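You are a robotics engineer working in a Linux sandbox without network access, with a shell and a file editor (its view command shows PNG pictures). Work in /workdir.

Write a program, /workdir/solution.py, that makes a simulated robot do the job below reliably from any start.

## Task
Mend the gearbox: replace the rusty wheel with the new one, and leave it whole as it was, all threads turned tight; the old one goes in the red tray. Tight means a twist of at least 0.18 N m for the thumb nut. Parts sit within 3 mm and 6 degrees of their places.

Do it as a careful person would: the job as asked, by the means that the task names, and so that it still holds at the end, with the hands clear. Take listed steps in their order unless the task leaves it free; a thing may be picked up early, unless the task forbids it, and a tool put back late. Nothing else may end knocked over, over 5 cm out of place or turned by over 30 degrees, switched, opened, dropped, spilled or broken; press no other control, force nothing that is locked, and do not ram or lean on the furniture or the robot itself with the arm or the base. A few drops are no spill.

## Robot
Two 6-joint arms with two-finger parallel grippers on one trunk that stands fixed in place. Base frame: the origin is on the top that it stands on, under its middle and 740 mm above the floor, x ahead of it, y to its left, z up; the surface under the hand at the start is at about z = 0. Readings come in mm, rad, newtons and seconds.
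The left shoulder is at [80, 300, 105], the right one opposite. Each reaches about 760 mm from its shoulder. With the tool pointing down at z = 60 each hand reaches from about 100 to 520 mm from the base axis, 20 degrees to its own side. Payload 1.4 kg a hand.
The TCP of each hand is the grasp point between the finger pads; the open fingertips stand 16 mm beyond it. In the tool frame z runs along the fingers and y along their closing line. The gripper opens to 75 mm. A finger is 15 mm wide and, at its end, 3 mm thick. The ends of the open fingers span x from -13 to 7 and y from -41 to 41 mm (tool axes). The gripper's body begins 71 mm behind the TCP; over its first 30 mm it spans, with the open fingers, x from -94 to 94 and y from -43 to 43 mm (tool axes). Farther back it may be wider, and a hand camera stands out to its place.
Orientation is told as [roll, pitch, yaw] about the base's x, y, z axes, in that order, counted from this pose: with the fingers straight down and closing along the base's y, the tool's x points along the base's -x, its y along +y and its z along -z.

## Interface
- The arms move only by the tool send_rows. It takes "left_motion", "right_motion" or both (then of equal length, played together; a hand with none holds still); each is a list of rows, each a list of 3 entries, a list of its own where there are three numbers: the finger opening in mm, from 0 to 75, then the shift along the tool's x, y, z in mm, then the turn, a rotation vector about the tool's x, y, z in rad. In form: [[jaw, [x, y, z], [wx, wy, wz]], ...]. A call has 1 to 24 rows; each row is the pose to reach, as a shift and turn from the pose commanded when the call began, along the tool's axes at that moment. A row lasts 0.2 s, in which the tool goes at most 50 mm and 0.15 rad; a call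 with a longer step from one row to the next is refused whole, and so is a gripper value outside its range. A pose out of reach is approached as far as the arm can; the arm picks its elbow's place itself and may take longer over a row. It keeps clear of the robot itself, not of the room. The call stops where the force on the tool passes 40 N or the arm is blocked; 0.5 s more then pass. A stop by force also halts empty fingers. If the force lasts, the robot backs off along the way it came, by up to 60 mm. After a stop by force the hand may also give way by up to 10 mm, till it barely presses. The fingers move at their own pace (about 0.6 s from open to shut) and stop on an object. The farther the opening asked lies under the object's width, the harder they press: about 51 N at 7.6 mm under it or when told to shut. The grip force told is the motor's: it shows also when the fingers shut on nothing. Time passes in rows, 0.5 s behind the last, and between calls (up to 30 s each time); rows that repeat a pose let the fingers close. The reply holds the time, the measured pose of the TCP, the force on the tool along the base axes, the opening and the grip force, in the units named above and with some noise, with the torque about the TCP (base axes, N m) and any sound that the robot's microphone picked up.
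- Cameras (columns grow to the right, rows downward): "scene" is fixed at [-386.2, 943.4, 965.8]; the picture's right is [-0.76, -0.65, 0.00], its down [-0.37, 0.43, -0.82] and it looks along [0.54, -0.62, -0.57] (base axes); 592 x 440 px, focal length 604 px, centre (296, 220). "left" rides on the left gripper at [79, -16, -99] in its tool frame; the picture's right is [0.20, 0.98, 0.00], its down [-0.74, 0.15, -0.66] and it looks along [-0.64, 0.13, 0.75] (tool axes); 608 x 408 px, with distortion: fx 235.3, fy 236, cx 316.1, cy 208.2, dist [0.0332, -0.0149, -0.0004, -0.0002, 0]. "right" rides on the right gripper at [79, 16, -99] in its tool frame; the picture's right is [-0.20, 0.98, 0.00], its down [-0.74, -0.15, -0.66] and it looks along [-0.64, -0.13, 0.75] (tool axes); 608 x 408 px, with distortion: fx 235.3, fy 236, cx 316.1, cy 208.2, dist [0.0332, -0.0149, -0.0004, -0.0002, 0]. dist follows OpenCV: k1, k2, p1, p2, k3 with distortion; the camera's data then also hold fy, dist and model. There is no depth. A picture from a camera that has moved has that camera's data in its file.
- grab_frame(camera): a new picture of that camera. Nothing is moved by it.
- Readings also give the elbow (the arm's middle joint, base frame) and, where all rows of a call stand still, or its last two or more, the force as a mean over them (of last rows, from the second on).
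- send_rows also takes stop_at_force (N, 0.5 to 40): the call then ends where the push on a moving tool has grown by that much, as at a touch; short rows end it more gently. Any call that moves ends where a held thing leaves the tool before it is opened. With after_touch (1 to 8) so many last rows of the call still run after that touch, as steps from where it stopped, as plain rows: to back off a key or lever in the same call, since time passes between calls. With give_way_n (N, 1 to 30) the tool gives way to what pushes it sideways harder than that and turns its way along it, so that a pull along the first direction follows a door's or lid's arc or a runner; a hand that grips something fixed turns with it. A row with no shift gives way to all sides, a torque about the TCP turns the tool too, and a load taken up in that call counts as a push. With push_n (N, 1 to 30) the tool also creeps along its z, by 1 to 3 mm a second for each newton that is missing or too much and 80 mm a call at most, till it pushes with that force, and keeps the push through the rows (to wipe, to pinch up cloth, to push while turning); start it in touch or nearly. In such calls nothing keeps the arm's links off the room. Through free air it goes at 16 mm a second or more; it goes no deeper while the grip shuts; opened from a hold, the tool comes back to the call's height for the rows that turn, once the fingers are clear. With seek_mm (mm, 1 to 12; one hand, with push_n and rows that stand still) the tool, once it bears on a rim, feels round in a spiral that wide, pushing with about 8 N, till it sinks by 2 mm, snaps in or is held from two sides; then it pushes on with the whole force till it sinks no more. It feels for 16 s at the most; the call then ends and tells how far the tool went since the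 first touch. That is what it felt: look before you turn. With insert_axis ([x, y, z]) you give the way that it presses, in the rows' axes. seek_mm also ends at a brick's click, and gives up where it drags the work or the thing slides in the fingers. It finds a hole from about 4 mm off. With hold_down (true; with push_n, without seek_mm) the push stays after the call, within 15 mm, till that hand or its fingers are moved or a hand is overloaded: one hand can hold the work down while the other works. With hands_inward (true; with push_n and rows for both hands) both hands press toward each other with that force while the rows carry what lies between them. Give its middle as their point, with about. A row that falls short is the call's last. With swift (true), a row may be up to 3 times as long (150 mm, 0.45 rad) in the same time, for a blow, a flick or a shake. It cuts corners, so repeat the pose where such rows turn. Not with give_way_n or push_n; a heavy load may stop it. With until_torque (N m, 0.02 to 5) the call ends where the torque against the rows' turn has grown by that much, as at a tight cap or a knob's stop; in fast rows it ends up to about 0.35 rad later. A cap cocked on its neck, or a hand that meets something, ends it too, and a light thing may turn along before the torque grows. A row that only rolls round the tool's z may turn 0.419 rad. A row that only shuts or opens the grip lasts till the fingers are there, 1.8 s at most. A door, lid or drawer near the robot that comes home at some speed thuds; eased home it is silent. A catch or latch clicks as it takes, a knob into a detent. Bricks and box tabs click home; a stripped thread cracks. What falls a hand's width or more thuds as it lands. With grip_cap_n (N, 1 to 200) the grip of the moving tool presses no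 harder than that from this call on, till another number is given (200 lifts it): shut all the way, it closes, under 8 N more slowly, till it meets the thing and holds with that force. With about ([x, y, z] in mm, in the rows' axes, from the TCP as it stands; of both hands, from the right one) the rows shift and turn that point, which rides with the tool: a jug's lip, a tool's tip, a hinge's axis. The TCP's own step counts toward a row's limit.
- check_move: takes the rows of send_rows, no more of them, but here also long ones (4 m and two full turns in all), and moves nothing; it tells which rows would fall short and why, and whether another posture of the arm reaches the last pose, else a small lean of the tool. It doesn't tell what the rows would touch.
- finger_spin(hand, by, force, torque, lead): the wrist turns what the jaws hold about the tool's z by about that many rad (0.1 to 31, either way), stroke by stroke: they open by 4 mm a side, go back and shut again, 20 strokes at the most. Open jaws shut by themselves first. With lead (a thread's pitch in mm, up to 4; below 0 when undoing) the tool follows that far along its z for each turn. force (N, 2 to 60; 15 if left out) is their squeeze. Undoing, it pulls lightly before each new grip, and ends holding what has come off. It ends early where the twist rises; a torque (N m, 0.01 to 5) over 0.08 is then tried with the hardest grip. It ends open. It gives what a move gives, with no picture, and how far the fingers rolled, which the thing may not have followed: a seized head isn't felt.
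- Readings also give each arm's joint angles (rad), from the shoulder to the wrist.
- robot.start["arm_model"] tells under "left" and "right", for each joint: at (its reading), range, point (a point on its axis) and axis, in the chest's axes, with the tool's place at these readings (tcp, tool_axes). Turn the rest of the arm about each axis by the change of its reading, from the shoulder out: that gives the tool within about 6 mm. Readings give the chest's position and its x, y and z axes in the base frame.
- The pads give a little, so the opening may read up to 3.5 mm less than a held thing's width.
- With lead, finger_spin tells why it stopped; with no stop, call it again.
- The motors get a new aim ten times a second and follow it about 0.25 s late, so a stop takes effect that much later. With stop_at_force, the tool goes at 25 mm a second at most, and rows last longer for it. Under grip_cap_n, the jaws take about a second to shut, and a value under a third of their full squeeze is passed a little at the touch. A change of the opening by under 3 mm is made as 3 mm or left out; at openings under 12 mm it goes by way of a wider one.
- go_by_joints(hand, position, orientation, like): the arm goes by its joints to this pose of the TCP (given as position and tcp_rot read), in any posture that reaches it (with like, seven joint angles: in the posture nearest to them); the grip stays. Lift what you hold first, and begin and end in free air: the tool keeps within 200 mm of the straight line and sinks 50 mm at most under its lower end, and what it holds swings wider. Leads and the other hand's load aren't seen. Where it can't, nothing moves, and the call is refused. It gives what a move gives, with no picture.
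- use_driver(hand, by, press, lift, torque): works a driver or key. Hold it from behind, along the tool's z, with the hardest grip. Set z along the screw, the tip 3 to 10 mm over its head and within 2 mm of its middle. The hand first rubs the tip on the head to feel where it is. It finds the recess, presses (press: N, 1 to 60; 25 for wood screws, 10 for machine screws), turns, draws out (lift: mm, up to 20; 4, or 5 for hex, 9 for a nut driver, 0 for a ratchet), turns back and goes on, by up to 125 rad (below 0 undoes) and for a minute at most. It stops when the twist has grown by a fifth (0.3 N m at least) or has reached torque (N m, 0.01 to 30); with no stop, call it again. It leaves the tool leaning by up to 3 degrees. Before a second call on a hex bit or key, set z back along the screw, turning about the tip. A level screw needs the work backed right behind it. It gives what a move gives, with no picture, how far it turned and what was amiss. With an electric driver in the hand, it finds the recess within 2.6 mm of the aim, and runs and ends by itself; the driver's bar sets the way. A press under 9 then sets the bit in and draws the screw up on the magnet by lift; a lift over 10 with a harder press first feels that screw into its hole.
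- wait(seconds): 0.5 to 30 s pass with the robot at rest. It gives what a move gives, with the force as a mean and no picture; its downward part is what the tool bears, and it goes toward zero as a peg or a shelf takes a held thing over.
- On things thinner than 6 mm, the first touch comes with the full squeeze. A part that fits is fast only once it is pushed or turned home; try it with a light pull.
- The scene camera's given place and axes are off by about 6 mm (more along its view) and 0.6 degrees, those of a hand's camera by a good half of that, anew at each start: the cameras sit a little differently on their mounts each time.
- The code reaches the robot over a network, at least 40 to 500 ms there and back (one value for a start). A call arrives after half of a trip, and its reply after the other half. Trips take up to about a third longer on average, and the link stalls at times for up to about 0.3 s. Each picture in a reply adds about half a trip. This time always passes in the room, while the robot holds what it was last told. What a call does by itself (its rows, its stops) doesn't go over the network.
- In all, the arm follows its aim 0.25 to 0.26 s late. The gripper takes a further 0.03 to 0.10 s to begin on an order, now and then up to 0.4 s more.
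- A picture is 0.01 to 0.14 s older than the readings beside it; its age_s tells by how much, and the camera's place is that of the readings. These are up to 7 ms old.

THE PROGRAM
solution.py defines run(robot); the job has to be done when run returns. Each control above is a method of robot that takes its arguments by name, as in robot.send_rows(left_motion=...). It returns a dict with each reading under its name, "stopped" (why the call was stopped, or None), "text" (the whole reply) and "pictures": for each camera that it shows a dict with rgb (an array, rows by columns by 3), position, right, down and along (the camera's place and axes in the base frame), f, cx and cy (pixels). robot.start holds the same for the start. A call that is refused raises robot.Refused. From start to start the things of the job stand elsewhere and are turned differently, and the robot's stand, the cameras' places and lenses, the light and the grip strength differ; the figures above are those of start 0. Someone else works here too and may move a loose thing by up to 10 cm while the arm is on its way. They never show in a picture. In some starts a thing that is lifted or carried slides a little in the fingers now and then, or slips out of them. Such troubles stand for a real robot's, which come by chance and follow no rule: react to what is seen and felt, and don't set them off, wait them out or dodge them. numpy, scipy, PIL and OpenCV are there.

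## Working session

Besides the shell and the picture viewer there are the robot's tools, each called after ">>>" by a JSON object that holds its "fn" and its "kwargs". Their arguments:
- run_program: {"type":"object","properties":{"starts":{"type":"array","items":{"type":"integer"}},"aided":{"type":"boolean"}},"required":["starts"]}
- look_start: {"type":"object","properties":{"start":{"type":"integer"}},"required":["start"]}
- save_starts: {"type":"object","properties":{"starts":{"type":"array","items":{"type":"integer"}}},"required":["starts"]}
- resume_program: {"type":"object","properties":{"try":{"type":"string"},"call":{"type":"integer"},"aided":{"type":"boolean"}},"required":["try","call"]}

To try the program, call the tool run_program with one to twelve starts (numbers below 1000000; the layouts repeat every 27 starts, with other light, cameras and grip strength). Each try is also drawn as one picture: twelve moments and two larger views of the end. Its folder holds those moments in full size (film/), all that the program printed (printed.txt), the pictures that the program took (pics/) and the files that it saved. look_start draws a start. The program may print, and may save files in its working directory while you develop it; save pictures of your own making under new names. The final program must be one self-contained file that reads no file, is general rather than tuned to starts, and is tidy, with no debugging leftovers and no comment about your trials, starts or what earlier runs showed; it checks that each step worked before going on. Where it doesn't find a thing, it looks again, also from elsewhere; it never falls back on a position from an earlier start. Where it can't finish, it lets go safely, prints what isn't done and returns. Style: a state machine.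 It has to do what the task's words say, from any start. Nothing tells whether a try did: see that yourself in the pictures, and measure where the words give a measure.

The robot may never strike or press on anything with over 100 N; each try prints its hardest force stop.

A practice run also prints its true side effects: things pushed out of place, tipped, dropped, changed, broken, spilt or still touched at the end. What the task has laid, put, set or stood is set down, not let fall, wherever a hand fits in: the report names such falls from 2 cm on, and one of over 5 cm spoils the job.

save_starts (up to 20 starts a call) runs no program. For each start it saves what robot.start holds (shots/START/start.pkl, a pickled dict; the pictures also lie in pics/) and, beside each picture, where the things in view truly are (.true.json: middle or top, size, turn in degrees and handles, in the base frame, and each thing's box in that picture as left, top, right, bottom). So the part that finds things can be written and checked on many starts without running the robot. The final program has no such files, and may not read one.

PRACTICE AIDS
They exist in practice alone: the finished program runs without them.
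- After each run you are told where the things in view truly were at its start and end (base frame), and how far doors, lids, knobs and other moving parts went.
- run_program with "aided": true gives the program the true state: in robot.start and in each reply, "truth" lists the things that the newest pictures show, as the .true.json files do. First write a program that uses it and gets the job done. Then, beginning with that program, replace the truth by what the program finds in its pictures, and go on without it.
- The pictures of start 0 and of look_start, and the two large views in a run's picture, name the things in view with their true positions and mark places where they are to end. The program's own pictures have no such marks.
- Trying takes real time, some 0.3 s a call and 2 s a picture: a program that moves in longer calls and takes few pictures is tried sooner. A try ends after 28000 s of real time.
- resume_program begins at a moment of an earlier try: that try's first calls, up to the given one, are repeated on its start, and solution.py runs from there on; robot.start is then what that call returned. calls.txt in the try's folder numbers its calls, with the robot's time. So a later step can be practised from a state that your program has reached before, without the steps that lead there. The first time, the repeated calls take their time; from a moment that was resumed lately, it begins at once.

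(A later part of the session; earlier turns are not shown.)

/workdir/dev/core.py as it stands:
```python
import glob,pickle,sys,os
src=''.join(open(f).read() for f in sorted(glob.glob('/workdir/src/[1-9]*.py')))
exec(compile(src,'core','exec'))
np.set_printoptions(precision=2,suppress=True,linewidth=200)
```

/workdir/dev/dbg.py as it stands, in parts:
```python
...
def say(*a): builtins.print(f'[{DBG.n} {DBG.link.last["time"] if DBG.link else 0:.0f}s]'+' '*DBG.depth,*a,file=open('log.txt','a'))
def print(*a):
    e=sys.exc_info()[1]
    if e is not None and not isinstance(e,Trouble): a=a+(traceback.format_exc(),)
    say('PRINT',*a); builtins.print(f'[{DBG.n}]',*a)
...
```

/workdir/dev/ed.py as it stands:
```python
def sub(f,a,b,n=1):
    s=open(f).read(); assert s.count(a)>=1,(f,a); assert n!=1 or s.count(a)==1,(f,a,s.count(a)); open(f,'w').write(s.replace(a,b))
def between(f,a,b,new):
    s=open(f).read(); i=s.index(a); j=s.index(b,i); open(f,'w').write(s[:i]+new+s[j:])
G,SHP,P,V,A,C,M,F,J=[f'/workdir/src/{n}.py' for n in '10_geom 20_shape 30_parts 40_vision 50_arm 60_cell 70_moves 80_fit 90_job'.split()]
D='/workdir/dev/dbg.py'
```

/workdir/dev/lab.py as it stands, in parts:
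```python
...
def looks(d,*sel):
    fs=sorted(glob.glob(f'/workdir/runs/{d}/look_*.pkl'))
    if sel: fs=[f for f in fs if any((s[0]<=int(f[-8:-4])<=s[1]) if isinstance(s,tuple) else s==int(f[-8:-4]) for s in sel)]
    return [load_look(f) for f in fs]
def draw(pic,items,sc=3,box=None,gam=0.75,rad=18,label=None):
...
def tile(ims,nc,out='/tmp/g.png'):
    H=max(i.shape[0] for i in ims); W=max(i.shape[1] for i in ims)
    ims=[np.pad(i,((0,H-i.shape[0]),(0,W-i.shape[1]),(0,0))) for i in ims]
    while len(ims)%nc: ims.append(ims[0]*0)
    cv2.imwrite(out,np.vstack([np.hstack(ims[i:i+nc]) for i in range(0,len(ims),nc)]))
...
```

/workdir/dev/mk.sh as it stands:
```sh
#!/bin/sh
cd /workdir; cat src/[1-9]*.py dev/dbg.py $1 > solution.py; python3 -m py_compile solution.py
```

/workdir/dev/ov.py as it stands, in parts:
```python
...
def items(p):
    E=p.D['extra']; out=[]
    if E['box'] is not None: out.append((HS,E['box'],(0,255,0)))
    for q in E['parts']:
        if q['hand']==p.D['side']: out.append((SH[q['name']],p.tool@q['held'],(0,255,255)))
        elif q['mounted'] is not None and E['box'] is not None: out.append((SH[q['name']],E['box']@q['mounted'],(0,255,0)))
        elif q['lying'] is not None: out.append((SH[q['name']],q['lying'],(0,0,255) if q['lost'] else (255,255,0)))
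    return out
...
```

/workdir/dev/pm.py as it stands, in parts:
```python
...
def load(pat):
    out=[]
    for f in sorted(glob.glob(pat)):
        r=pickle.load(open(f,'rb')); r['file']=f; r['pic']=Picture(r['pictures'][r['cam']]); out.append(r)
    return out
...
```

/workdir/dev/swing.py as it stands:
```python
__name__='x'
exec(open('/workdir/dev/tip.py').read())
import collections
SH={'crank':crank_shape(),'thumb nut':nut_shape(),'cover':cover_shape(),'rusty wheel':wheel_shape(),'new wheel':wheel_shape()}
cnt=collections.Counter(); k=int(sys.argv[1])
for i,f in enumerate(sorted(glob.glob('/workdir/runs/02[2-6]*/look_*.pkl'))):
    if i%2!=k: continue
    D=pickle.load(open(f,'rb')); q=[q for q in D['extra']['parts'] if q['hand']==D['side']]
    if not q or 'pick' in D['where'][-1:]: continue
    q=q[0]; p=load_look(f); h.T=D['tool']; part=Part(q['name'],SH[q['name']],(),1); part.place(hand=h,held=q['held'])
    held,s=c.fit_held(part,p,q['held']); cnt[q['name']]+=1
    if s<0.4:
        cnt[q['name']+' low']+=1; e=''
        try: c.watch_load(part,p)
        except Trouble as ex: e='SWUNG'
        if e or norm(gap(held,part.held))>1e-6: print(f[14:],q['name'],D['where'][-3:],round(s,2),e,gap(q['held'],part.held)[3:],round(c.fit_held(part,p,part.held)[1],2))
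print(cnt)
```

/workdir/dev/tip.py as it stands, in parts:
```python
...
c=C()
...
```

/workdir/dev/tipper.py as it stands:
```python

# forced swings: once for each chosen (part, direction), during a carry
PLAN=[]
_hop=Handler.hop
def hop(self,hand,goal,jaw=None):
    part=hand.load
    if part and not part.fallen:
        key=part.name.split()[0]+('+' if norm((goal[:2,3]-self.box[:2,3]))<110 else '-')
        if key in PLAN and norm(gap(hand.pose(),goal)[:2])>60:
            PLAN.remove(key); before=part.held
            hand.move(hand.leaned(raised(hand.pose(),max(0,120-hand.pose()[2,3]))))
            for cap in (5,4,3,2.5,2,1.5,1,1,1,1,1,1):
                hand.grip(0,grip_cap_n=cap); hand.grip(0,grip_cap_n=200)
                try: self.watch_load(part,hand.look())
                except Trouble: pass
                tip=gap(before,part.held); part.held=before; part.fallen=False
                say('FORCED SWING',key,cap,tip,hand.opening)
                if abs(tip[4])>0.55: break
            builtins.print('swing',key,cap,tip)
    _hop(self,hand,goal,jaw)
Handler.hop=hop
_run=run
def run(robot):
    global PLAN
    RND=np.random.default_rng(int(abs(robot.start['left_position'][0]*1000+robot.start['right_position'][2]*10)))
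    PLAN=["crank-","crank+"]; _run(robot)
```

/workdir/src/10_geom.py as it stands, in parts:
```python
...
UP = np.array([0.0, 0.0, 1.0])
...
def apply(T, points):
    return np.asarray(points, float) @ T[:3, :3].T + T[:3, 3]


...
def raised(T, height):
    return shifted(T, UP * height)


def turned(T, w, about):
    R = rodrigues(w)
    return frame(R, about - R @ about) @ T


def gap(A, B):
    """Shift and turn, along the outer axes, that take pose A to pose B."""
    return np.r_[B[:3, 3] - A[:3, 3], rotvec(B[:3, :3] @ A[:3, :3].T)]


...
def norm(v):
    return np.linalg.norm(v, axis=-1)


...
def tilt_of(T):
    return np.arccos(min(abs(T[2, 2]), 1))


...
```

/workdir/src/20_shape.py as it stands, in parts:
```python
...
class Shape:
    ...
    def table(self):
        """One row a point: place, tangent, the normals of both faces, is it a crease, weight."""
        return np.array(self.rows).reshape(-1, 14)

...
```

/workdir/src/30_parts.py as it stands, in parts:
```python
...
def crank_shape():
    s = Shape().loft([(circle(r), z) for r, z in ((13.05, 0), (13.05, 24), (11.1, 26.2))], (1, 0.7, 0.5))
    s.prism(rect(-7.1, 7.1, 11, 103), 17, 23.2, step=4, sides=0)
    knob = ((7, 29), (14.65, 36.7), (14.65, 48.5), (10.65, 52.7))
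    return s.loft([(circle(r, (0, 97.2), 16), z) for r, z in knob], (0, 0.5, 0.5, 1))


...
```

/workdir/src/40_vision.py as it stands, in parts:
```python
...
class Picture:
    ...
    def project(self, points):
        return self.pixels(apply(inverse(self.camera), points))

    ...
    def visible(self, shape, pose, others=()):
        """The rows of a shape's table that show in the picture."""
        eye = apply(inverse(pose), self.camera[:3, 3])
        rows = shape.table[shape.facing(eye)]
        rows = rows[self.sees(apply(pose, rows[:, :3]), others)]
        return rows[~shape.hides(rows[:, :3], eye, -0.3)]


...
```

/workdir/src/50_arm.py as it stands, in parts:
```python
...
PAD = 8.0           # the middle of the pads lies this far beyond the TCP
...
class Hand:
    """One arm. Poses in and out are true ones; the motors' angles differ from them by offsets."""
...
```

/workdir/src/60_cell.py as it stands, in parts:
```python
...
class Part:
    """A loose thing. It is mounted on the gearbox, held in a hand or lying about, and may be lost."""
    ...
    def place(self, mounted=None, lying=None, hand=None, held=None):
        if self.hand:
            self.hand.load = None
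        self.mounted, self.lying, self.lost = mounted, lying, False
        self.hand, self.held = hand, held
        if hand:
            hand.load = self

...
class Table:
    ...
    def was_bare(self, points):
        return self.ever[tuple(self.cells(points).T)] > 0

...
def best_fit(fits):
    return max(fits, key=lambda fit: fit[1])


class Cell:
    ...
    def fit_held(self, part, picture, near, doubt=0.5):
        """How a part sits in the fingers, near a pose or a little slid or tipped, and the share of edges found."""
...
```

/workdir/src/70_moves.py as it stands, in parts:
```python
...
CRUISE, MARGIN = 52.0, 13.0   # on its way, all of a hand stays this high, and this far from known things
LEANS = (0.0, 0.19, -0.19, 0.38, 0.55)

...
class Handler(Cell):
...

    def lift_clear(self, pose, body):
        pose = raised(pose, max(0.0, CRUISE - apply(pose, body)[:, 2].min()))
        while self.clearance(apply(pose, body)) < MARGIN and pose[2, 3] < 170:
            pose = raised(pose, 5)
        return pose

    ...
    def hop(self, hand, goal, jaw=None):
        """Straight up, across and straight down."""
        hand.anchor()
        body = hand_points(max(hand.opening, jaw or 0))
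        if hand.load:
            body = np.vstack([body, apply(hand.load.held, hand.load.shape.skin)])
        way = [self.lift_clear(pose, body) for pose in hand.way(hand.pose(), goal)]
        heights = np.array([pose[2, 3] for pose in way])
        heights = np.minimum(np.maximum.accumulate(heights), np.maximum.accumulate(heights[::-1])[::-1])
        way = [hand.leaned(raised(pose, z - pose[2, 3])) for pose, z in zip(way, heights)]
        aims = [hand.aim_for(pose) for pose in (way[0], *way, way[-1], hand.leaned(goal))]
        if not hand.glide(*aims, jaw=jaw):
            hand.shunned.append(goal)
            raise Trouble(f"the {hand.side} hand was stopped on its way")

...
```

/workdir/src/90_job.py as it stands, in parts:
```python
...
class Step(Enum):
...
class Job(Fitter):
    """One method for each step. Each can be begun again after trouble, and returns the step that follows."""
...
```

```bash
cd /workdir && cat > /tmp/tr.py <<'E'
exec(open('/workdir/dev/lab.py').read())
last={}
for f in sorted(glob.glob(f'/workdir/runs/{sys.argv[1]}/look_*.pkl')):
    D=pickle.load(open(f,'rb'))
    for t in D['truth'] or []:
        if t['name'] in sys.argv[2:]:
            v=(tuple(np.round(t['middle'])),round(t.get('turn',t.get('turn_deg',0)) or 0))
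            if last.get(t['name'],(None,))[0]!=v: print(f[-8:-4],t['name'],v,'| before seen at',last.get(t['name'],(0,0))[1],D['side'],D['where'][-3:])
            last[t['name']]=(v,f[-8:-4])
E
python3 /tmp/tr.py 030_start6 "red tray"; grep -E "travel|set_down" runs/030_start6/log.txt | awk -F'[][ ]' '$2>28 && $2<335' | cut -c1-150
```

```text
[29 52s]  < travel left <387.5,218.7,150.0 y-13.1 t8.6v> 75.00 = None l p=[386.1 217.6 152.9] hd=-0.23 tilt=0.15 lead=[ 1.6  1.2 -3. ] F=[-1.4, 1.4, -
[31 55s]  < travel left <352.2,183.6,150.0 y16.2 t20.1v> 75.00 = None l p=[352.3 184.1 150. ] hd=0.28 tilt=0.35 lead=[-0.2 -0.6  0. ] F=[1.5, -0.3, 0.
[34 64s]   < travel right <251.7,-34.1,114.5 y0.1 t0.0v> 40 = None r p=[253.9 -36.5 113.5] hd=0.00 tilt=0.00 lead=[-2.3  2.4  0.9] F=[-1.4, -1.7, -0.4
[68 109s]   < travel right <316.3,-393.2,73.2 y-60.6 t10.6v> = None r p=[ 317.4 -384.8   80.4] hd=-1.05 tilt=0.20 lead=[-1.1 -8.2 -7.4] F=[-2.3, 2.5, 
[70 116s]   < travel right <238.4,-180.9,73.9 y11.1 t27.9v> = None r p=[ 237.2 -181.6   73.5] hd=0.19 tilt=0.47 lead=[1.4 0.7 0.4] F=[2.8, 1.4, 0.5] M
[78 126s]   < set_down crank <240.0,-180.0,2.4 y-90.0 t10.7> = True 
[80 132s]  < travel right <274.7,-220.7,150.0 y73.4 t8.6v> 75.00 = None r p=[ 273.2 -220.5  149.9] hd=1.28 tilt=0.15 lead=[ 1.5 -0.2  0.1] F=[-0.8, -1
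[82 137s]  < travel right <249.8,-195.0,150.0 y27.6 t8.6v> 75.00 = None r p=[ 250.7 -195.   149. ] hd=0.49 tilt=0.15 lead=[-1.1 -0.   1. ] F=[0.3, -0.
[84 141s]  < travel right <250.9,-159.2,150.0 y-18.3 t8.6v> 75.00 = None r p=[ 250.4 -160.1  149.2] hd=-0.31 tilt=0.15 lead=[0.4 0.9 0.7] F=[-0.5, -1.
[87 155s]   < travel left <274.5,56.6,110.7 y-28.5 t0.0v> 43 = None l p=[274.2  56.1 109. ] hd=-0.49 tilt=0.01 lead=[0.4 0.5 1.5] F=[-1.3, 1.7, -0.3] 
[168 364s]   < travel left <148.4,103.6,70.0 y-140.5 t0.4v> = None l p=[149.4 103.   68.6] hd=-2.45 tilt=0.01 lead=[-1.1  0.7  1.5] F=[0.3, -1.7, 0.2]
[176 373s]   < set_down thumb nut <150.0,105.0,0.0 y45.0 t0.0> = True 
[179 385s]   < travel right <237.8,-85.4,110.7 y17.0 t0.0v> 43 = None r p=[235.9 -87.7 109.7] hd=0.30 tilt=0.01 lead=[1.7 2.2 1. ] F=[-1.7, -1.0, -0.7
[254 588s]   < travel right <255.6,-360.6,155.0 y-17.2 t0.0v> None = None r p=[ 254.8 -361.5  154. ] hd=-0.29 tilt=0.00 lead=[0.8 0.9 1. ] F=[-1.1, 1.
[256 591s]   < travel right <255.6,-239.4,155.0 y17.2 t0.0v> None = None r p=[ 255.4 -239.3  155.3] hd=0.30 tilt=0.00 lead=[ 0.1 -0.2 -0.3] F=[1.2, -0
[258 594s]   < travel right <202.6,-152.9,155.0 y45.8 t0.0v> None = None r p=[ 201.8 -154.3  155.5] hd=0.80 tilt=0.00 lead=[ 0.9  1.3 -0.5] F=[-0.2, 0
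[260 597s]   < travel right <152.8,-117.3,155.0 y63.0 t0.0v> None = None r p=[ 151.6 -119.4  154.1] hd=1.10 tilt=0.00 lead=[1.1 2.1 0.8] F=[0.0, -1.0,
[262 602s]   < travel right <327.3,-382.7,155.0 y-17.2 t0.0v> None = None r p=[ 326.  -384.   156.7] hd=-0.30 tilt=0.00 lead=[ 1.2  1.2 -1.8] F=[-2.5,
[264 605s]   < travel right <286.0,-270.0,68.9 y-11.3 t3.2v> = None r p=[ 285.5 -271.2   68.7] hd=-0.20 tilt=0.05 lead=[0.4 1.1 0.1] F=[1.8, -0.6, 0.9
[272 614s]   < set_down thumb nut <285.0,-270.0,0.0 y75.0 t0.0> = True 
[273 619s]   < travel right <233.7,13.1,110.5 y-13.1 t0.0v> 31.50 = None r p=[233.2  11.3 110.1] hd=-0.23 tilt=0.01 lead=[0.5 1.8 0.4] F=[-0.9, -1.3, 
[284 635s]   < travel right <251.6,-401.0,74.0 y-45.2 t0.4v> = None r p=[ 248.9 -397.2   72. ] hd=-0.79 tilt=0.01 lead=[ 2.6 -3.8  1.9] F=[-1.7, 0.7, 
[295 647s]   < set_down cover <255.0,-435.0,0.0 y-135.0 t0.0> = True 
[296 653s]   < travel right <259.2,7.6,103.5 y17.0 t0.0v> 35 = None r p=[257.3   4.8 104. ] hd=0.30 tilt=0.00 lead=[ 1.9  2.6 -0.6] F=[-1.5, -2.4, -1.
[319 678s]  < travel right <431.3,-289.1,85.3 y-0.4 t0.1v> = None r p=[ 429.9 -291.4   82.7] hd=-0.00 tilt=0.00 lead=[1.5 2.2 2.6] F=[-2.1, -0.4, -1.8
[329 690s]  < set_down rusty wheel <431.5,-289.4,4.0 y-120.0 t0.0> = True 
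[330 695s]   < travel left <441.0,215.0,74.6 y-10.6 t0.2v> 35 = None l p=[442.8 215.1  75.7] hd=-0.18 tilt=0.01 lead=[-1.8 -0.1 -1.2] F=[-3.2, -0.3, -Traceback (most recent call last):
  File "/tmp/tr.py", line 7, in <module>
    v=(tuple(np.round(t['middle'])),round(t.get('turn',t.get('turn_deg',0)) or 0))
                      ~^^^^^^^^^^
KeyError: 'middle'
```

```bash
cd /workdir && python3 - <<'E'
import pickle,glob
last=None
for f in sorted(glob.glob('/workdir/runs/030_start6/look_*.pkl')):
    D=pickle.load(open(f,'rb'))
    for t in D['truth'] or []:
        if t['name']=='red tray':
            v={k:x for k,x in t.items() if k in('position','middle_mm','center','turn','turned','turn_deg','yaw','pos','top')} or str(t)[:130]
            if not last or last[0]!=v: print(f[-8:-4],v,'| before at',last and last[1],D['side'],D['where'][-3:])
            last=(v,f[-8:-4])
E
```

```text
0001 {'yaw': -117.0} | before at None right ['work', 'survey', 'find_camera']
0069 {'yaw': -111.0} | before at 0067 right ['crank_off', 'put_aside', 'park']
```

```bash
cd /workdir && cat > /tmp/e.py <<'E'
exec(open('/workdir/dev/ed.py').read())
sub(M,"""LEANS = (0.0, 0.19,""","""DROOP = 50.0                  # the crank goes this much higher over things, as its arm may swing down in the fingers
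LEANS = (0.0, 0.19,""")
sub(M,"""    def lift_clear(self, pose, body):
        pose = raised(pose, max(0.0, CRUISE - apply(pose, body)[:, 2].min()))
""","""    def lift_clear(self, hand, pose, body):
        least = CRUISE
        if hand.load is self.crank:
            under = apply(pose @ self.crank.held, self.crank.shape.skin)
            least += DROOP * (~self.table.was_bare(under) & (norm(under[:, :2] - self.box[:2, 3]) > 170)).any()
        pose = raised(pose, max(0.0, least - apply(pose, body)[:, 2].min()))
""")
sub(M,"self.lift_clear(pose, body) for pose","self.lift_clear(hand, pose, body) for pose")
E
python3 /tmp/e.py; grep -n lift_clear src/*.py dev/*.py | cut -c1-120; cat >> dev/tipper.py <<'E'
def nuts_off(self): return Step.DONE
Job.nuts_off=nuts_off
_glide=Hand.glide
def glide(self,*aims,**k):
    if self.load and len(aims)>4: say('heights',np.array([a[2,3] for a in aims]).round())
    return _glide(self,*aims,**k)
Hand.glide=glide
E
sh dev/mk.sh dev/tipper.py
```

```text
src/70_moves.py:24:    def lift_clear(self, hand, pose, body):
src/70_moves.py:47:        way = [self.lift_clear(hand, pose, body) for pose in hand.way(hand.pose(), goal)]
```

>>> {"fn": "run_program", "kwargs": {"starts": [109,6,8], "aided": true}}

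```text
start 109: the program ran to its end; ended at 136 s after 75 calls; force stops 0; side effects: none; picture: runs/031_start109/film.png
truly, at the start (base frame, mm): gearbox housing middle [236.0, 12.0, 29.0], turned -99.0 degrees; new wheel middle [312.0, 289.0, 27.0], turned 37.0 degrees; gear cover middle [191.0, 20.0, 53.0], turned -99.0 degrees; thumb nut middle [211.0, 91.0, 55.0], turned -99.0 degrees; thumb nut middle [188.0, -55.0, 55.0], turned -99.0 degrees; crank middle [245.0, -11.0, 76.0], turned -84.0 degrees; rusty wheel middle [203.0, 39.0, 45.0], turned -99.0 degrees; scrap top [379.0, -348.0, 4.0], turned -66.0 degrees; green parts tray middle [342.0, 300.0, 6.0], turned -70.0 degrees; red tray middle [379.0, -348.0, 16.0], turned -66.0 degrees; opener leaflet middle [581.0, 321.0, 133.0], turned -100.0 degrees; yellow t-shirt middle [568.0, -33.0, 38.0], its own corners (two of the hem, then the upper outer ends) [[653.0, -44.0, 2.0], [563.0, -60.0, 2.0], [550.0, 67.0, 1.0], [625.0, -108.0, 2.0]], the middle of its top edge [479.0, 27.0, 1.0], 17% lying open
truly, at the end (base frame, mm): gearbox housing middle [236.0, 12.0, 29.0], turned -99.0 degrees; brass gear middle [196.0, -3.0, 46.0], turned -85.0 degrees; new wheel middle [297.0, 324.0, 27.0], turned 5.0 degrees; gear cover middle [191.0, 20.0, 53.0], turned -99.0 degrees; thumb nut middle [211.0, 91.0, 55.0], turned -99.0 degrees; thumb nut middle [188.0, -55.0, 55.0], turned -99.0 degrees; crank middle [332.0, 178.0, 19.0], turned -78.0 degrees; rusty wheel middle [203.0, 39.0, 45.0], turned -99.0 degrees; scrap top [379.0, -348.0, 4.0], turned -66.0 degrees; green parts tray middle [342.0, 300.0, 6.0], turned -70.0 degrees; red tray middle [379.0, -348.0, 16.0], turned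 -66.0 degrees; opener leaflet middle [581.0, 321.0, 133.0], turned -100.0 degrees
swing crank- 5 [ 8.98  0.88 -1.42 -0.03  0.89  0.06]
[51] Trouble with 'take off the crank': the crank has swung round in the fingers.
[75] The gearbox is mended.
[75] END 135.6

start 6: the program ran to its end; ended at 136 s after 70 calls; force stops 0; side effects: none; picture: runs/031_start6/film.png
truly, at the start (base frame, mm): gearbox housing middle [292.0, -25.0, 29.0], turned -104.0 degrees; new wheel middle [444.0, 206.0, 17.0], turned 35.0 degrees; gear cover middle [248.0, -13.0, 53.0], turned -104.0 degrees; thumb nut middle [274.0, 56.0, 55.0], turned -104.0 degrees; thumb nut middle [237.0, -87.0, 55.0], turned -104.0 degrees; crank middle [298.0, -49.0, 76.0], turned -89.0 degrees; rusty wheel middle [261.0, 5.0, 45.0], turned -104.0 degrees; scrap top [431.0, -283.0, 4.0], turned -117.0 degrees; red tray middle [431.0, -283.0, 16.0], turned -117.0 degrees; green parts tray middle [340.0, 260.0, 6.0], turned -90.0 degrees; opener leaflet middle [612.0, 356.0, 133.0], turned -91.0 degrees; yellow t-shirt middle [568.0, -33.0, 38.0], its own corners (two of the hem, then the upper outer ends) [[653.0, -44.0, 2.0], [563.0, -60.0, 2.0], [550.0, 67.0, 1.0], [625.0, -108.0, 2.0]], the middle of its top edge [479.0, 27.0, 1.0], 17% lying open
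truly, at the end (base frame, mm): gearbox housing middle [292.0, -25.0, 29.0], turned -104.0 degrees; brass gear middle [250.0, -36.0, 46.0], turned -89.0 degrees; new wheel middle [444.0, 206.0, 17.0], turned 35.0 degrees; gear cover middle [248.0, -13.0, 53.0], turned -104.0 degrees; thumb nut middle [274.0, 56.0, 55.0], turned -104.0 degrees; crank middle [398.0, -132.0, 19.0], turned -90.0 degrees; rusty wheel middle [261.0, 5.0, 45.0], turned -104.0 degrees; scrap top [431.0, -283.0, 4.0], turned -117.0 degrees; green parts tray middle [340.0, 260.0, 6.0], turned -90.0 degrees; red tray middle [431.0, -283.0, 16.0], turned -117.0 degrees; opener leaflet middle [612.0, 356.0, 133.0], turned -91.0 degrees
swing crank- 5 [ 7.28 -0.47 -1.27  0.01  0.59 -0.05]
[51] Trouble with 'take off the crank': the crank has swung round in the fingers.
[70] The gearbox is mended.
[70] END 135.8

start 8: the program ran to its end; ended at 143 s after 96 calls; force stops 0; side effects: none; picture: runs/031_start8/film.png
truly, at the start (base frame, mm): gearbox housing middle [265.0, -17.0, 29.0], turned -106.0 degrees; new wheel middle [209.0, 177.0, 17.0], turned 11.0 degrees; gear cover middle [221.0, -5.0, 53.0], turned -106.0 degrees; thumb nut middle [249.0, 64.0, 55.0], turned -106.0 degrees; thumb nut middle [208.0, -78.0, 55.0], turned -106.0 degrees; crank middle [270.0, -41.0, 76.0], turned -91.0 degrees; rusty wheel middle [234.0, 14.0, 45.0], turned -106.0 degrees; scrap top [367.0, -283.0, 4.0], turned -67.0 degrees; red tray middle [367.0, -283.0, 16.0], turned -67.0 degrees; green parts tray middle [350.0, 227.0, 6.0], turned -81.0 degrees; opener leaflet middle [545.0, 412.0, 133.0], turned -91.0 degrees; yellow t-shirt middle [518.0, 17.0, 38.0], its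 own corners (two of the hem, then the upper outer ends) [[603.0, 6.0, 2.0], [513.0, -10.0, 2.0], [500.0, 117.0, 1.0], [575.0, -58.0, 2.0]], the middle of its top edge [429.0, 77.0, 1.0], 17% lying open
truly, at the end (base frame, mm): gearbox housing middle [265.0, -17.0, 29.0], turned -106.0 degrees; brass gear middle [223.0, -27.0, 46.0], turned -90.0 degrees; new wheel middle [209.0, 177.0, 17.0], turned 11.0 degrees; gear cover middle [221.0, -5.0, 53.0], turned -106.0 degrees; thumb nut middle [249.0, 64.0, 55.0], turned -106.0 degrees; thumb nut middle [208.0, -78.0, 55.0], turned -106.0 degrees; crank middle [284.0, -433.0, 19.0], turned -148.0 degrees; rusty wheel middle [234.0, 14.0, 45.0], turned -106.0 degrees; scrap top [367.0, -283.0, 4.0], turned -67.0 degrees; red tray middle [367.0, -283.0, 16.0], turned -67.0 degrees; green parts tray middle [350.0, 227.0, 6.0], turned -81.0 degrees; opener leaflet middle [545.0, 412.0, 133.0], turned -91.0 degrees
swing crank- 1 [ 4.65 -0.6   0.92  0.01  0.4  -0.04]
[96] The gearbox is mended.
[96] END 142.7
```

```bash
cd /workdir && sed -n '/FORCED SWING crank- 1 /,$p' runs/031_start8/log.txt | cut -c1-190 | tail -32; grep heights runs/031_start*/log.txt | cut -c1-220; cat dev/crop.py
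```

```text
[84 121s]   < fit_held crank . <1.2,-0.6,19.9 y104.6 t8.8v> = (<2.0,-0.7,20.4 y104.9 t9.0v>, 0.29) 
[84 121s]   < fit_held crank . <3.0,-0.6,19.6 y104.6 t17.4v> = (<5.2,-1.0,19.6 y102.2 t23.4v>, 0.34) 
[84 121s]   < fit_held crank . <4.7,-0.6,19.0 y104.6 t26.0v> = (<4.1,-1.1,20.8 y102.2 t23.2v>, 0.35) 
[84 121s]   < fit_held crank . <6.3,-0.6,18.2 y104.6 t34.6v> = (<6.3,-0.6,18.2 y104.6 t34.6v>, 0.25) 
[84 121s]   < fit_held crank . <7.7,-0.6,17.1 y104.6 t43.2v> = (<7.7,-0.6,17.1 y104.6 t43.2v>, 0.25) 
[84 121s]   < fit_held crank . <9.0,-0.6,15.9 y104.6 t51.8v> = (<9.0,-0.6,15.9 y104.6 t51.8v>, 0.25) 
[84 121s]   < fit_held crank . <10.1,-0.6,14.4 y104.6 t60.4v> = (<10.1,-0.6,14.4 y104.6 t60.4v>, 0.25) 
[84 121s]   < fit_held crank . <10.9,-0.6,12.9 y104.6 t69.0v> = (<10.9,-0.6,12.9 y104.6 t69.0v>, 0.25) 
[84 121s]   < fit_held crank . <11.5,-0.6,11.2 y104.6 t77.6v> = (<11.5,-0.6,11.2 y104.6 t77.6v>, 0.25) 
[84 121s]   < fit_held crank . <11.9,-0.6,9.4 y104.6 t86.2v> = (<11.9,-0.6,9.4 y104.6 t86.2v>, 0.25) 
[84 121s]   < fit_held crank . <11.9,-0.6,7.6 y-104.6 t85.2> = (<11.9,-0.6,7.6 y-104.6 t85.2>, 0.25) 
[84 121s]   < fit_held crank . <11.7,-0.6,5.8 y-104.6 t76.6> = (<11.7,-0.6,5.8 y-104.6 t76.6>, 0.25) 
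[84 121s]   FORCED SWING crank- 1 [ 4.65 -0.6   0.92  0.01  0.4  -0.04] 24.8
[84 121s]   heights [120. 120. 120. 120. 120. 119. 119. 124. 124. 124. 124. 124.  86.  83.  80.  77.  74.  74.  74.]
[85 128s]   < travel right <256.1,-392.7,74.1 y-60.4 t10.5v> = None r p=[ 253.6 -391.1   71.8] hd=-1.05 tilt=0.19 lead=[ 2.6 -1.5  2.5] F=[-2.0, 0.9, -1.4] Mz=-0.03 jaw=24.8
[86 128s]   < fit_held crank . <-0.6,-0.6,19.9 y104.6 t0.2v> = (<-0.6,-0.6,19.9 y104.6 t0.2v>, 0.25) 
[86 128s]   < fit_held crank . <1.2,-0.6,19.9 y104.6 t8.8v> = (<1.2,-0.6,19.9 y104.6 t8.8v>, 0.25) 
[86 128s]   < fit_held crank . <3.0,-0.6,19.6 y104.6 t17.4v> = (<3.0,-0.6,19.6 y104.6 t17.4v>, 0.25) 
[86 128s]   < fit_held crank . <4.7,-0.6,19.0 y104.6 t26.0v> = (<3.6,-0.5,21.2 y102.1 t22.6v>, 0.27) 
[86 128s]   < fit_held crank . <6.3,-0.6,18.2 y104.6 t34.6v> = (<6.3,-0.6,18.2 y104.6 t34.6v>, 0.25) 
[86 128s]   < fit_held crank . <7.7,-0.6,17.1 y104.6 t43.2v> = (<7.7,-0.6,17.1 y104.6 t43.2v>, 0.25) 
[86 128s]   < fit_held crank . <9.0,-0.6,15.9 y104.6 t51.8v> = (<9.0,-0.6,15.9 y104.6 t51.8v>, 0.25) 
[86 128s]   < fit_held crank . <10.1,-0.6,14.4 y104.6 t60.4v> = (<10.1,-0.6,14.4 y104.6 t60.4v>, 0.25) 
[86 128s]   < fit_held crank . <10.9,-0.6,12.9 y104.6 t69.0v> = (<10.9,-0.6,12.9 y104.6 t69.0v>, 0.25) 
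[86 128s]   < fit_held crank . <11.5,-0.6,11.2 y104.6 t77.6v> = (<11.5,-0.6,11.2 y104.6 t77.6v>, 0.25) 
[86 128s]   < fit_held crank . <11.9,-0.6,9.4 y104.6 t86.2v> = (<11.9,-0.6,9.4 y104.6 t86.2v>, 0.25) 
[86 128s]   < watch_load crank . = None grip at [-0.62 -0.56  7.43] axis [-0. -0.] yaw -104.6
[95 138s]   < spot crank . = 0.71 <253.6,-387.9,3.5 y-163.8 t10.7>
[95 138s]   < set_down crank <255.0,-390.0,2.4 y-165.0 t10.7> = True 
[95 138s] > withdraw
[96 143s] PRINT The gearbox is mended.
[96 143s] PRINT END 142.7
runs/031_start109/log.txt:[48 74s]   heights [118. 118. 118. 117. 117. 117. 117. 116. 116. 116. 123. 123. 123. 123. 123. 123.  81.  78.  76.  74.  74.  74.]
runs/031_start109/log.txt:[51 83s]   heights [140. 140. 140. 140. 176. 171. 166. 160. 155. 148.  92.  86.  79.  79.  79.]
runs/031_start109/log.txt:[54 92s]   heights [80. 80. 80. 80. 80. 80. 80. 80. 80. 80. 80.]
runs/031_start6/log.txt:[49 84s]   heights [121. 121. 120. 120. 120. 120. 120. 120. 120. 124. 124.  90.  87.  84.  81.  78.  75.  75.  75.]
runs/031_start6/log.txt:[51 91s]   heights [129. 129. 129. 129. 129. 128. 156. 151. 146. 141. 135.  80.  75.  75.  75.]
runs/031_start8/log.txt:[84 121s]   heights [120. 120. 120. 120. 120. 119. 119. 124. 124. 124. 124. 124.  86.  83.  80.  77.  74.  74.  74.]
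# crop.py dir partindex scale half ncols numbers : crops round a part's believed place
exec(open('/workdir/dev/ov.py').read().split("if __name__")[0])
sel=[tuple(map(int,a.split('-'))) if '-' in a else int(a) for a in sys.argv[6:]]; ims=[]; k=int(sys.argv[2]); half=int(sys.argv[4])
for p in looks(sys.argv[1],*sel):
    q=p.D['extra']['parts'][k]; S=SH[q['name']]
    T=p.tool@q['held'] if q['hand']==p.D['side'] else q['lying'] if q['lying'] is not None else p.D['extra']['box']@q['mounted']
    tr=[(t['centre'],t['tilt']) for t in p.D.get('truth') or [] if q['name'] in t['name']]
    print(p.n,apply(T,S.middle).round(),round(np.degrees(np.arccos(T[2,2]))),'truth',tr)
    ims.append(show(p,S,T,float(sys.argv[3]),half,rad=9))
tile(ims,int(sys.argv[5]))
```

```bash
cd /workdir && cat > /tmp/e.py <<'E'
exec(open('/workdir/dev/ed.py').read())
between(C,"            swings = [turned(before","        part.held = held\n        if abs(gap","""            swings = [turned(before, [0, tip, 0], PAD * UP) for tip in np.linspace(0, hang, 13)[1:]]
            swung = best_fit(self.fit_held(part, picture, swing) for swing in swings)[0]
            held = best_fit([(held, share + 0.07), self.fit_held(part, picture, swung)])[0]
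""")
E
python3 /tmp/e.py; sed -n '/def fit_held/,/-------- the gearbox/p' src/60_cell.py
sed -i "s#runs/02\[2-6\]\*/look#runs/0[23][0-9]_*/look#" dev/swing.py
(OMP_NUM_THREADS=1 python3 dev/swing.py 0 > /tmp/s0.txt 2>&1 &  OMP_NUM_THREADS=1 python3 dev/swing.py 1 > /tmp/s1.txt 2>&1; wait); cat /tmp/s0.txt /tmp/s1.txt | sort | cut -c1-170
```

```text
    def fit_held(self, part, picture, near, doubt=0.5):
        """How a part sits in the fingers, near a pose or a little slid or tipped, and the share of edges found."""
        tool = part.hand.pose()

        def fit(slid, tipped):
            held = raised(near, slid)
            slack = [doubt, 0.5, 3 if slid or tipped else doubt, 0.005, 0.1 if tipped else 0.006, 0.04]
            T, share = align(picture, lambda T: moved_rows(picture.visible(part.shape, T @ held), held), tool, slack,
                             WIDE if tipped else FINE)
            return inverse(tool) @ T @ held, share - 0.03 * bool(slid) - 0.06 * tipped

        return best_fit([(near, 0.25), *(fit(slid, tipped) for slid in (0, 3, 6, 9, 12) for tipped in (False, True))])

    def watch_load(self, part, picture):
        """Follows a held part. One that has swung far down between the pads has to be stood up anew."""
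        before = part.held
        held, share = self.fit_held(part, picture, before)
        if share < 0.4:
            lever, down = apply(before, part.shape.middle) - PAD * UP, -part.hand.pose()[2, :3]
            hang = wrap(np.arctan2(down[0], down[2]) - np.arctan2(lever[0], lever[2]))
            swings = [turned(before, [0, tip, 0], PAD * UP) for tip in np.linspace(0, hang, 13)[1:]]
            swung = best_fit(self.fit_held(part, picture, swing) for swing in swings)[0]
            held = best_fit([(held, share + 0.07), self.fit_held(part, picture, swung)])[0]
        part.held = held
        if abs(gap(before, held)[4]) > 0.25:
            part.fallen = True
            raise Trouble(f"the {part.name} has swung round in the fingers")

    # -------- the gearbox
020_start67/look_0261.pkl new wheel ['insert', 'see_box', 'sight_box'] 0.39  [0.   0.06 0.09] 0.5
020_start81/look_0272.pkl new wheel ['line_up', 'see_box', 'sight_box'] 0.37  [ 0.    0.03 -0.  ] 0.44
029_start109/look_0055.pkl crank ['work', 'retrieve', 'park'] 0.38  [-0.    0.08 -0.02] 0.46
029_start109/look_0686.pkl crank ['insert', 'travel', 'hop'] 0.37 SWUNG [-0.    0.26  0.03] 0.56
029_start13/look_0050.pkl crank ['crank_off', 'put_aside', 'park'] 0.32 SWUNG [ 0.01  0.27 -0.05] 0.53
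029_start4/look_0062.pkl crank ['park', 'travel', 'hop'] 0.39 SWUNG [ 0.    0.27 -0.02] 0.48
029_start4/look_0662.pkl crank ['insert', 'see_box', 'sight_box'] 0.29 SWUNG [-0.    0.33  0.03] 0.5
030_start109/look_0048.pkl crank ['park', 'travel', 'hop'] 0.37 SWUNG [-0.01  0.3   0.05] 0.52
030_start109/look_0051.pkl crank ['park', 'travel', 'hop'] 0.25 SWUNG [-0.02  0.8   0.05] 0.49
030_start109/look_0054.pkl crank ['crank_off', 'put_aside', 'park'] 0.26 SWUNG [-0.02  0.61  0.1 ] 0.65
030_start109/look_0589.pkl crank ['insert', 'travel', 'hop'] 0.3 SWUNG [-0.    0.26  0.03] 0.54
030_start109/look_0592.pkl crank ['insert', 'travel', 'hop'] 0.25 SWUNG [-0.    0.32  0.03] 0.52
030_start109/look_0595.pkl crank ['insert', 'travel', 'hop'] 0.25 SWUNG [-0.    0.4   0.02] 0.49
030_start109/look_0598.pkl crank ['insert', 'travel', 'hop'] 0.25 SWUNG [-0.    0.44  0.03] 0.52
030_start109/look_0601.pkl crank ['insert', 'travel', 'hop'] 0.25 SWUNG [-0.    0.53  0.01] 0.43
030_start109/look_0604.pkl crank ['insert', 'travel', 'hop'] 0.25 SWUNG [-0.01  0.53  0.03] 0.49
030_start109/look_0607.pkl crank ['insert', 'travel', 'hop'] 0.25 SWUNG [-0.01  0.54  0.03] 0.48
030_start109/look_0610.pkl crank ['insert', 'travel', 'hop'] 0.25 SWUNG [-0.01  0.55  0.03] 0.49
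030_start109/look_0612.pkl crank ['insert', 'see_box', 'sight_box'] 0.3 SWUNG [-0.01  0.55  0.04] 0.57
030_start5/look_0069.pkl crank ['park', 'travel', 'hop'] 0.32 SWUNG [ 0.01  0.34 -0.04] 0.46
030_start5/look_0072.pkl crank ['park', 'travel', 'hop'] 0.29 SWUNG [ 0.01  0.35 -0.04] 0.45
030_start5/look_0075.pkl crank ['park', 'travel', 'hop'] 0.3 SWUNG [ 0.01  0.39 -0.03] 0.45
030_start5/look_0078.pkl crank ['park', 'travel', 'hop'] 0.26 SWUNG [ 0.01  0.45 -0.03] 0.46
030_start5/look_0081.pkl crank ['park', 'travel', 'hop'] 0.25 SWUNG [ 0.01  0.62 -0.04] 0.45
030_start5/look_0083.pkl crank ['crank_off', 'put_aside', 'park'] 0.25 SWUNG [ 0.01  0.62 -0.05] 0.47
030_start6/look_0052.pkl crank ['park', 'travel', 'hop'] 0.3 SWUNG [ 0.01  0.36 -0.03] 0.45
030_start6/look_0055.pkl crank ['park', 'travel', 'hop'] 0.3 SWUNG [ 0.01  0.37 -0.03] 0.46
030_start6/look_0058.pkl crank ['park', 'travel', 'hop'] 0.29 SWUNG [ 0.01  0.4  -0.03] 0.44
030_start6/look_0061.pkl crank ['park', 'travel', 'hop'] 0.28 SWUNG [ 0.01  0.46 -0.03] 0.5
030_start6/look_0064.pkl crank ['park', 'travel', 'hop'] 0.25 SWUNG [ 0.01  0.51 -0.04] 0.49
030_start6/look_0067.pkl crank ['park', 'travel', 'hop'] 0.25 SWUNG [ 0.01  0.67 -0.05] 0.56
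030_start6/look_0069.pkl crank ['crank_off', 'put_aside', 'park'] 0.25 SWUNG [ 0.01  0.67 -0.04] 0.6
030_start6/look_0702.pkl crank ['insert', 'travel', 'hop'] 0.34 SWUNG [ 0.01  0.3  -0.04] 0.57
030_start6/look_0705.pkl crank ['insert', 'travel', 'hop'] 0.33 SWUNG [ 0.01  0.32 -0.04] 0.56
030_start6/look_0708.pkl crank ['insert', 'travel', 'hop'] 0.3 SWUNG [ 0.01  0.39 -0.04] 0.57
030_start6/look_0711.pkl crank ['insert', 'travel', 'hop'] 0.31 SWUNG [ 0.    0.44 -0.04] 0.57
030_start6/look_0714.pkl crank ['insert', 'travel', 'hop'] 0.26 SWUNG [ 0.01  0.54 -0.04] 0.54
030_start6/look_0717.pkl crank ['insert', 'travel', 'hop'] 0.25 SWUNG [ 0.01  0.52 -0.04] 0.54
030_start6/look_0720.pkl crank ['insert', 'travel', 'hop'] 0.25 SWUNG [ 0.01  0.54 -0.04] 0.55
030_start6/look_0723.pkl crank ['insert', 'travel', 'hop'] 0.25 SWUNG [ 0.    0.55 -0.04] 0.55
030_start6/look_0725.pkl crank ['insert', 'see_box', 'sight_box'] 0.25 SWUNG [ 0.01  0.56 -0.04] 0.51
030_start7/look_0052.pkl crank ['park', 'travel', 'hop'] 0.38 SWUNG [ 0.01  0.33 -0.05] 0.61
030_start7/look_0055.pkl crank ['park', 'travel', 'hop'] 0.39 SWUNG [ 0.01  0.36 -0.05] 0.62
030_start7/look_0058.pkl crank ['park', 'travel', 'hop'] 0.36 SWUNG [ 0.01  0.44 -0.05] 0.59
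030_start7/look_0061.pkl crank ['park', 'travel', 'hop'] 0.25 SWUNG [ 0.02  0.58 -0.07] 0.6
030_start7/look_0063.pkl crank ['crank_off', 'put_aside', 'park'] 0.25 SWUNG [ 0.01  0.57 -0.06] 0.56
030_start7/look_0626.pkl crank ['insert', 'travel', 'hop'] 0.38 SWUNG [ 0.    0.29 -0.03] 0.58
030_start7/look_0629.pkl crank ['insert', 'travel', 'hop'] 0.35 SWUNG [ 0.01  0.35 -0.03] 0.57
030_start7/look_0632.pkl crank ['insert', 'travel', 'hop'] 0.25 SWUNG [ 0.01  0.63 -0.04] 0.54
030_start7/look_0635.pkl crank ['insert', 'see_box', 'sight_box'] 0.25 SWUNG [-0.    1.07  0.01] 0.54
031_start109/look_0048.pkl crank ['park', 'travel', 'hop'] 0.25 SWUNG [-0.02  0.89  0.06] 0.53
031_start109/look_0051.pkl crank ['crank_off', 'put_aside', 'park'] 0.25 SWUNG [-0.02  0.7   0.07] 0.63
031_start6/look_0049.pkl crank ['park', 'travel', 'hop'] 0.25 SWUNG [ 0.01  0.59 -0.05] 0.5
031_start6/look_0051.pkl crank ['crank_off', 'put_aside', 'park'] 0.25 SWUNG [ 0.01  0.58 -0.05] 0.59
031_start8/look_0054.pkl crank ['park', 'travel', 'hop'] 0.34 SWUNG [ 0.01  0.3  -0.05] 0.43
031_start8/look_0057.pkl crank ['park', 'travel', 'hop'] 0.34 SWUNG [ 0.01  0.3  -0.05] 0.44
031_start8/look_0060.pkl crank ['park', 'travel', 'hop'] 0.27 SWUNG [ 0.01  0.3  -0.05] 0.44
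031_start8/look_0063.pkl crank ['park', 'travel', 'hop'] 0.36 SWUNG [ 0.01  0.3  -0.05] 0.44
031_start8/look_0066.pkl crank ['park', 'travel', 'hop'] 0.35 SWUNG [ 0.01  0.31 -0.05] 0.43
031_start8/look_0069.pkl crank ['park', 'travel', 'hop'] 0.26 SWUNG [ 0.01  0.31 -0.05] 0.42
031_start8/look_0072.pkl crank ['park', 'travel', 'hop'] 0.27 SWUNG [ 0.01  0.33 -0.05] 0.45
031_start8/look_0075.pkl crank ['park', 'travel', 'hop'] 0.27 SWUNG [ 0.01  0.34 -0.04] 0.46
031_start8/look_0078.pkl crank ['park', 'travel', 'hop'] 0.27 SWUNG [ 0.01  0.35 -0.04] 0.44
031_start8/look_0081.pkl crank ['park', 'travel', 'hop'] 0.27 SWUNG [ 0.01  0.36 -0.04] 0.44
031_start8/look_0084.pkl crank ['park', 'travel', 'hop'] 0.25 SWUNG [ 0.01  0.4  -0.04] 0.43
031_start8/look_0086.pkl crank ['crank_off', 'put_aside', 'park'] 0.25 SWUNG [ 0.01  0.4  -0.04] 0.33
Counter({'thumb nut': 166, 'crank': 153, 'cover': 108, 'new wheel': 73, 'crank low': 37, 'rusty wheel': 34, 'new wheel low': 2})
Counter({'thumb nut': 170, 'crank': 145, 'cover': 102, 'new wheel': 71, 'crank low': 36, 'rusty wheel': 33, 'new wheel low': 5})
True
True
```

```bash
cd /workdir && sed -n '/^\[635 /,/^\[650 /p' runs/030_start7/log.txt | cut -c1-150 | head -24; cat > /tmp/v.py <<'E'
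__name__='x'
exec(open('/workdir/dev/tip.py').read())
ims=[]
for p in looks('030_start7',632,635):
    D=p.D; q=D['extra']['parts'][0]; h.T=D['tool']; part=Part('crank',crank_shape(),(),1); part.place(hand=h,held=q['held'])
    print([ (t['name'],t['tilt']) for t in D['truth'] if 'crank' in t['name']], np.degrees(tilt_of(h.T)))
    for tip in (0.63,1.07):
        T=turned(q['held'],[0,tip,0],PAD*UP)
        for _ in range(2): T,s=c.fit_held(part,p,T)
        print(p.n,tip,s,gap(q['held'],T)[3:],apply(T,(0,0,12.5)),np.degrees(tilt_of(h.T@T))); ims.append(draw(p,[(p.project(apply(h.T@T,p.visible(part.shape,h.T@T)[:,:3])),(0,255,0))],4,np.array([230,130,410,292])))
tile(ims,2)
E
OMP_NUM_THREADS=1 python3 /tmp/v.py
```

```text
[635 1180s]   < fit_held crank . <0.9,-0.4,20.3 y103.5 t0.2v> = (<0.9,-0.4,20.3 y103.5 t0.2v>, 0.25) 
[635 1180s]   < fit_held crank . <2.8,-0.4,20.0 y103.5 t8.4v> = (<2.8,-0.4,20.0 y103.5 t8.4v>, 0.25) 
[635 1180s]   < fit_held crank . <4.5,-0.4,19.5 y103.5 t17.0v> = (<4.5,-0.4,19.5 y103.5 t17.0v>, 0.25) 
[635 1180s]   < fit_held crank . <6.2,-0.4,18.7 y103.5 t25.6v> = (<6.2,-0.4,18.7 y103.5 t25.6v>, 0.25) 
[635 1180s]   < fit_held crank . <7.7,-0.4,17.6 y103.5 t34.2v> = (<7.7,-0.4,17.6 y103.5 t34.2v>, 0.25) 
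[635 1180s]   < fit_held crank . <9.1,-0.4,16.4 y103.5 t42.8v> = (<9.0,-0.8,19.2 y101.1 t42.9v>, 0.27) 
[635 1180s]   < fit_held crank . <10.2,-0.4,14.9 y103.5 t51.4v> = (<12.2,-0.8,16.1 y104.3 t56.1v>, 0.33) 
[635 1180s]   < fit_held crank . <11.1,-0.4,13.3 y103.5 t60.0v> = (<11.1,-0.6,19.6 y104.1 t60.1v>, 0.41) 
[635 1180s]   < fit_held crank . <11.8,-0.4,11.6 y103.5 t68.6v> = (<10.7,-0.6,18.9 y103.4 t64.3v>, 0.34) 
[635 1180s]   < fit_held crank . <12.2,-0.4,9.8 y103.5 t77.2v> = (<12.2,-0.4,9.8 y103.5 t77.2v>, 0.25) 
[635 1180s]   < fit_held crank . <12.3,-0.4,7.9 y103.5 t85.8v> = (<12.3,-0.4,7.9 y103.5 t85.8v>, 0.25) 
[635 1180s]   < fit_held crank . <12.2,-0.4,6.1 y-103.5 t85.7> = (<12.2,-0.4,6.1 y-103.5 t85.7>, 0.25) 
[635 1180s] PRINT Trouble with 'put the crank back': the crank has swung round in the fingers.
[635 1180s] > retrieve crank
[635 1180s]  > park crank
[635 1180s]   < parking_spot crank right <2.0,-11.3,19.4 y104.1 t60.1v> right = (inf, None) 
[636 1186s]   < travel right <255.8,-360.6,155.0 y-17.2 t0.0v> None = None r p=[ 257.8 -362.4  153. ] hd=-0.30 tilt=0.01 lead=[-1.8  1.9  2.2] F=[1.7,
[637 1186s]   < fit_held crank . <11.1,-0.6,19.6 y104.1 t60.1v> = (<12.0,-0.4,17.2 y105.1 t62.5v>, 0.42) 
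[637 1186s]   < watch_load crank . = None grip at [ 0.93 -0.68 11.45] axis [-0.89 -0.02] yaw -105.1
[637 1186s]   < parking_spot crank right <1.6,-9.6,18.6 y105.1 t62.5v> right = (6.93, <270.0,-405.0,8.6 y-105.1 t14.1>) 
[638 1190s]   < travel right <265.0,-405.0,81.0 y-1.4 t48.7v> = None r p=[ 261.9 -405.2   78.1] hd=-0.03 tilt=0.83 lead=[3.  0.1 3. ] F=[0.4, -1.2, -0
[639 1190s]   < fit_held crank . <12.0,-0.4,17.2 y105.1 t62.5v> = (<12.3,-0.6,17.1 y105.3 t62.6v>, 0.55) 
[639 1190s]   < watch_load crank . = None grip at [ 1.24 -0.95 11.35] axis [-0.89 -0.03] yaw -105.3
[648 1201s]   < set_down crank <270.0,-405.0,8.6 y-105.1 t14.1> = True 
True
[('crank', 47)] 9.83431549324954
632 0.63 0.5547034412231062 [ 0.01  0.63 -0.04] [ 2.17 -0.62  8.65] 45.91069713713272
632 1.07 0.25 [0.   1.07 0.  ] [ 0.29 -0.42  7.06] 70.91485412971177
[('crank', 66)] 10.911576643017238
635 0.63 0.25 [0.   0.63 0.  ] [ 0.66 -0.42  7.27] 42.83831197303271
635 1.07 0.4792628799474415 [-0.01  1.09  0.02] [ 0.94 -0.59 11.49] 68.61923704459566
```

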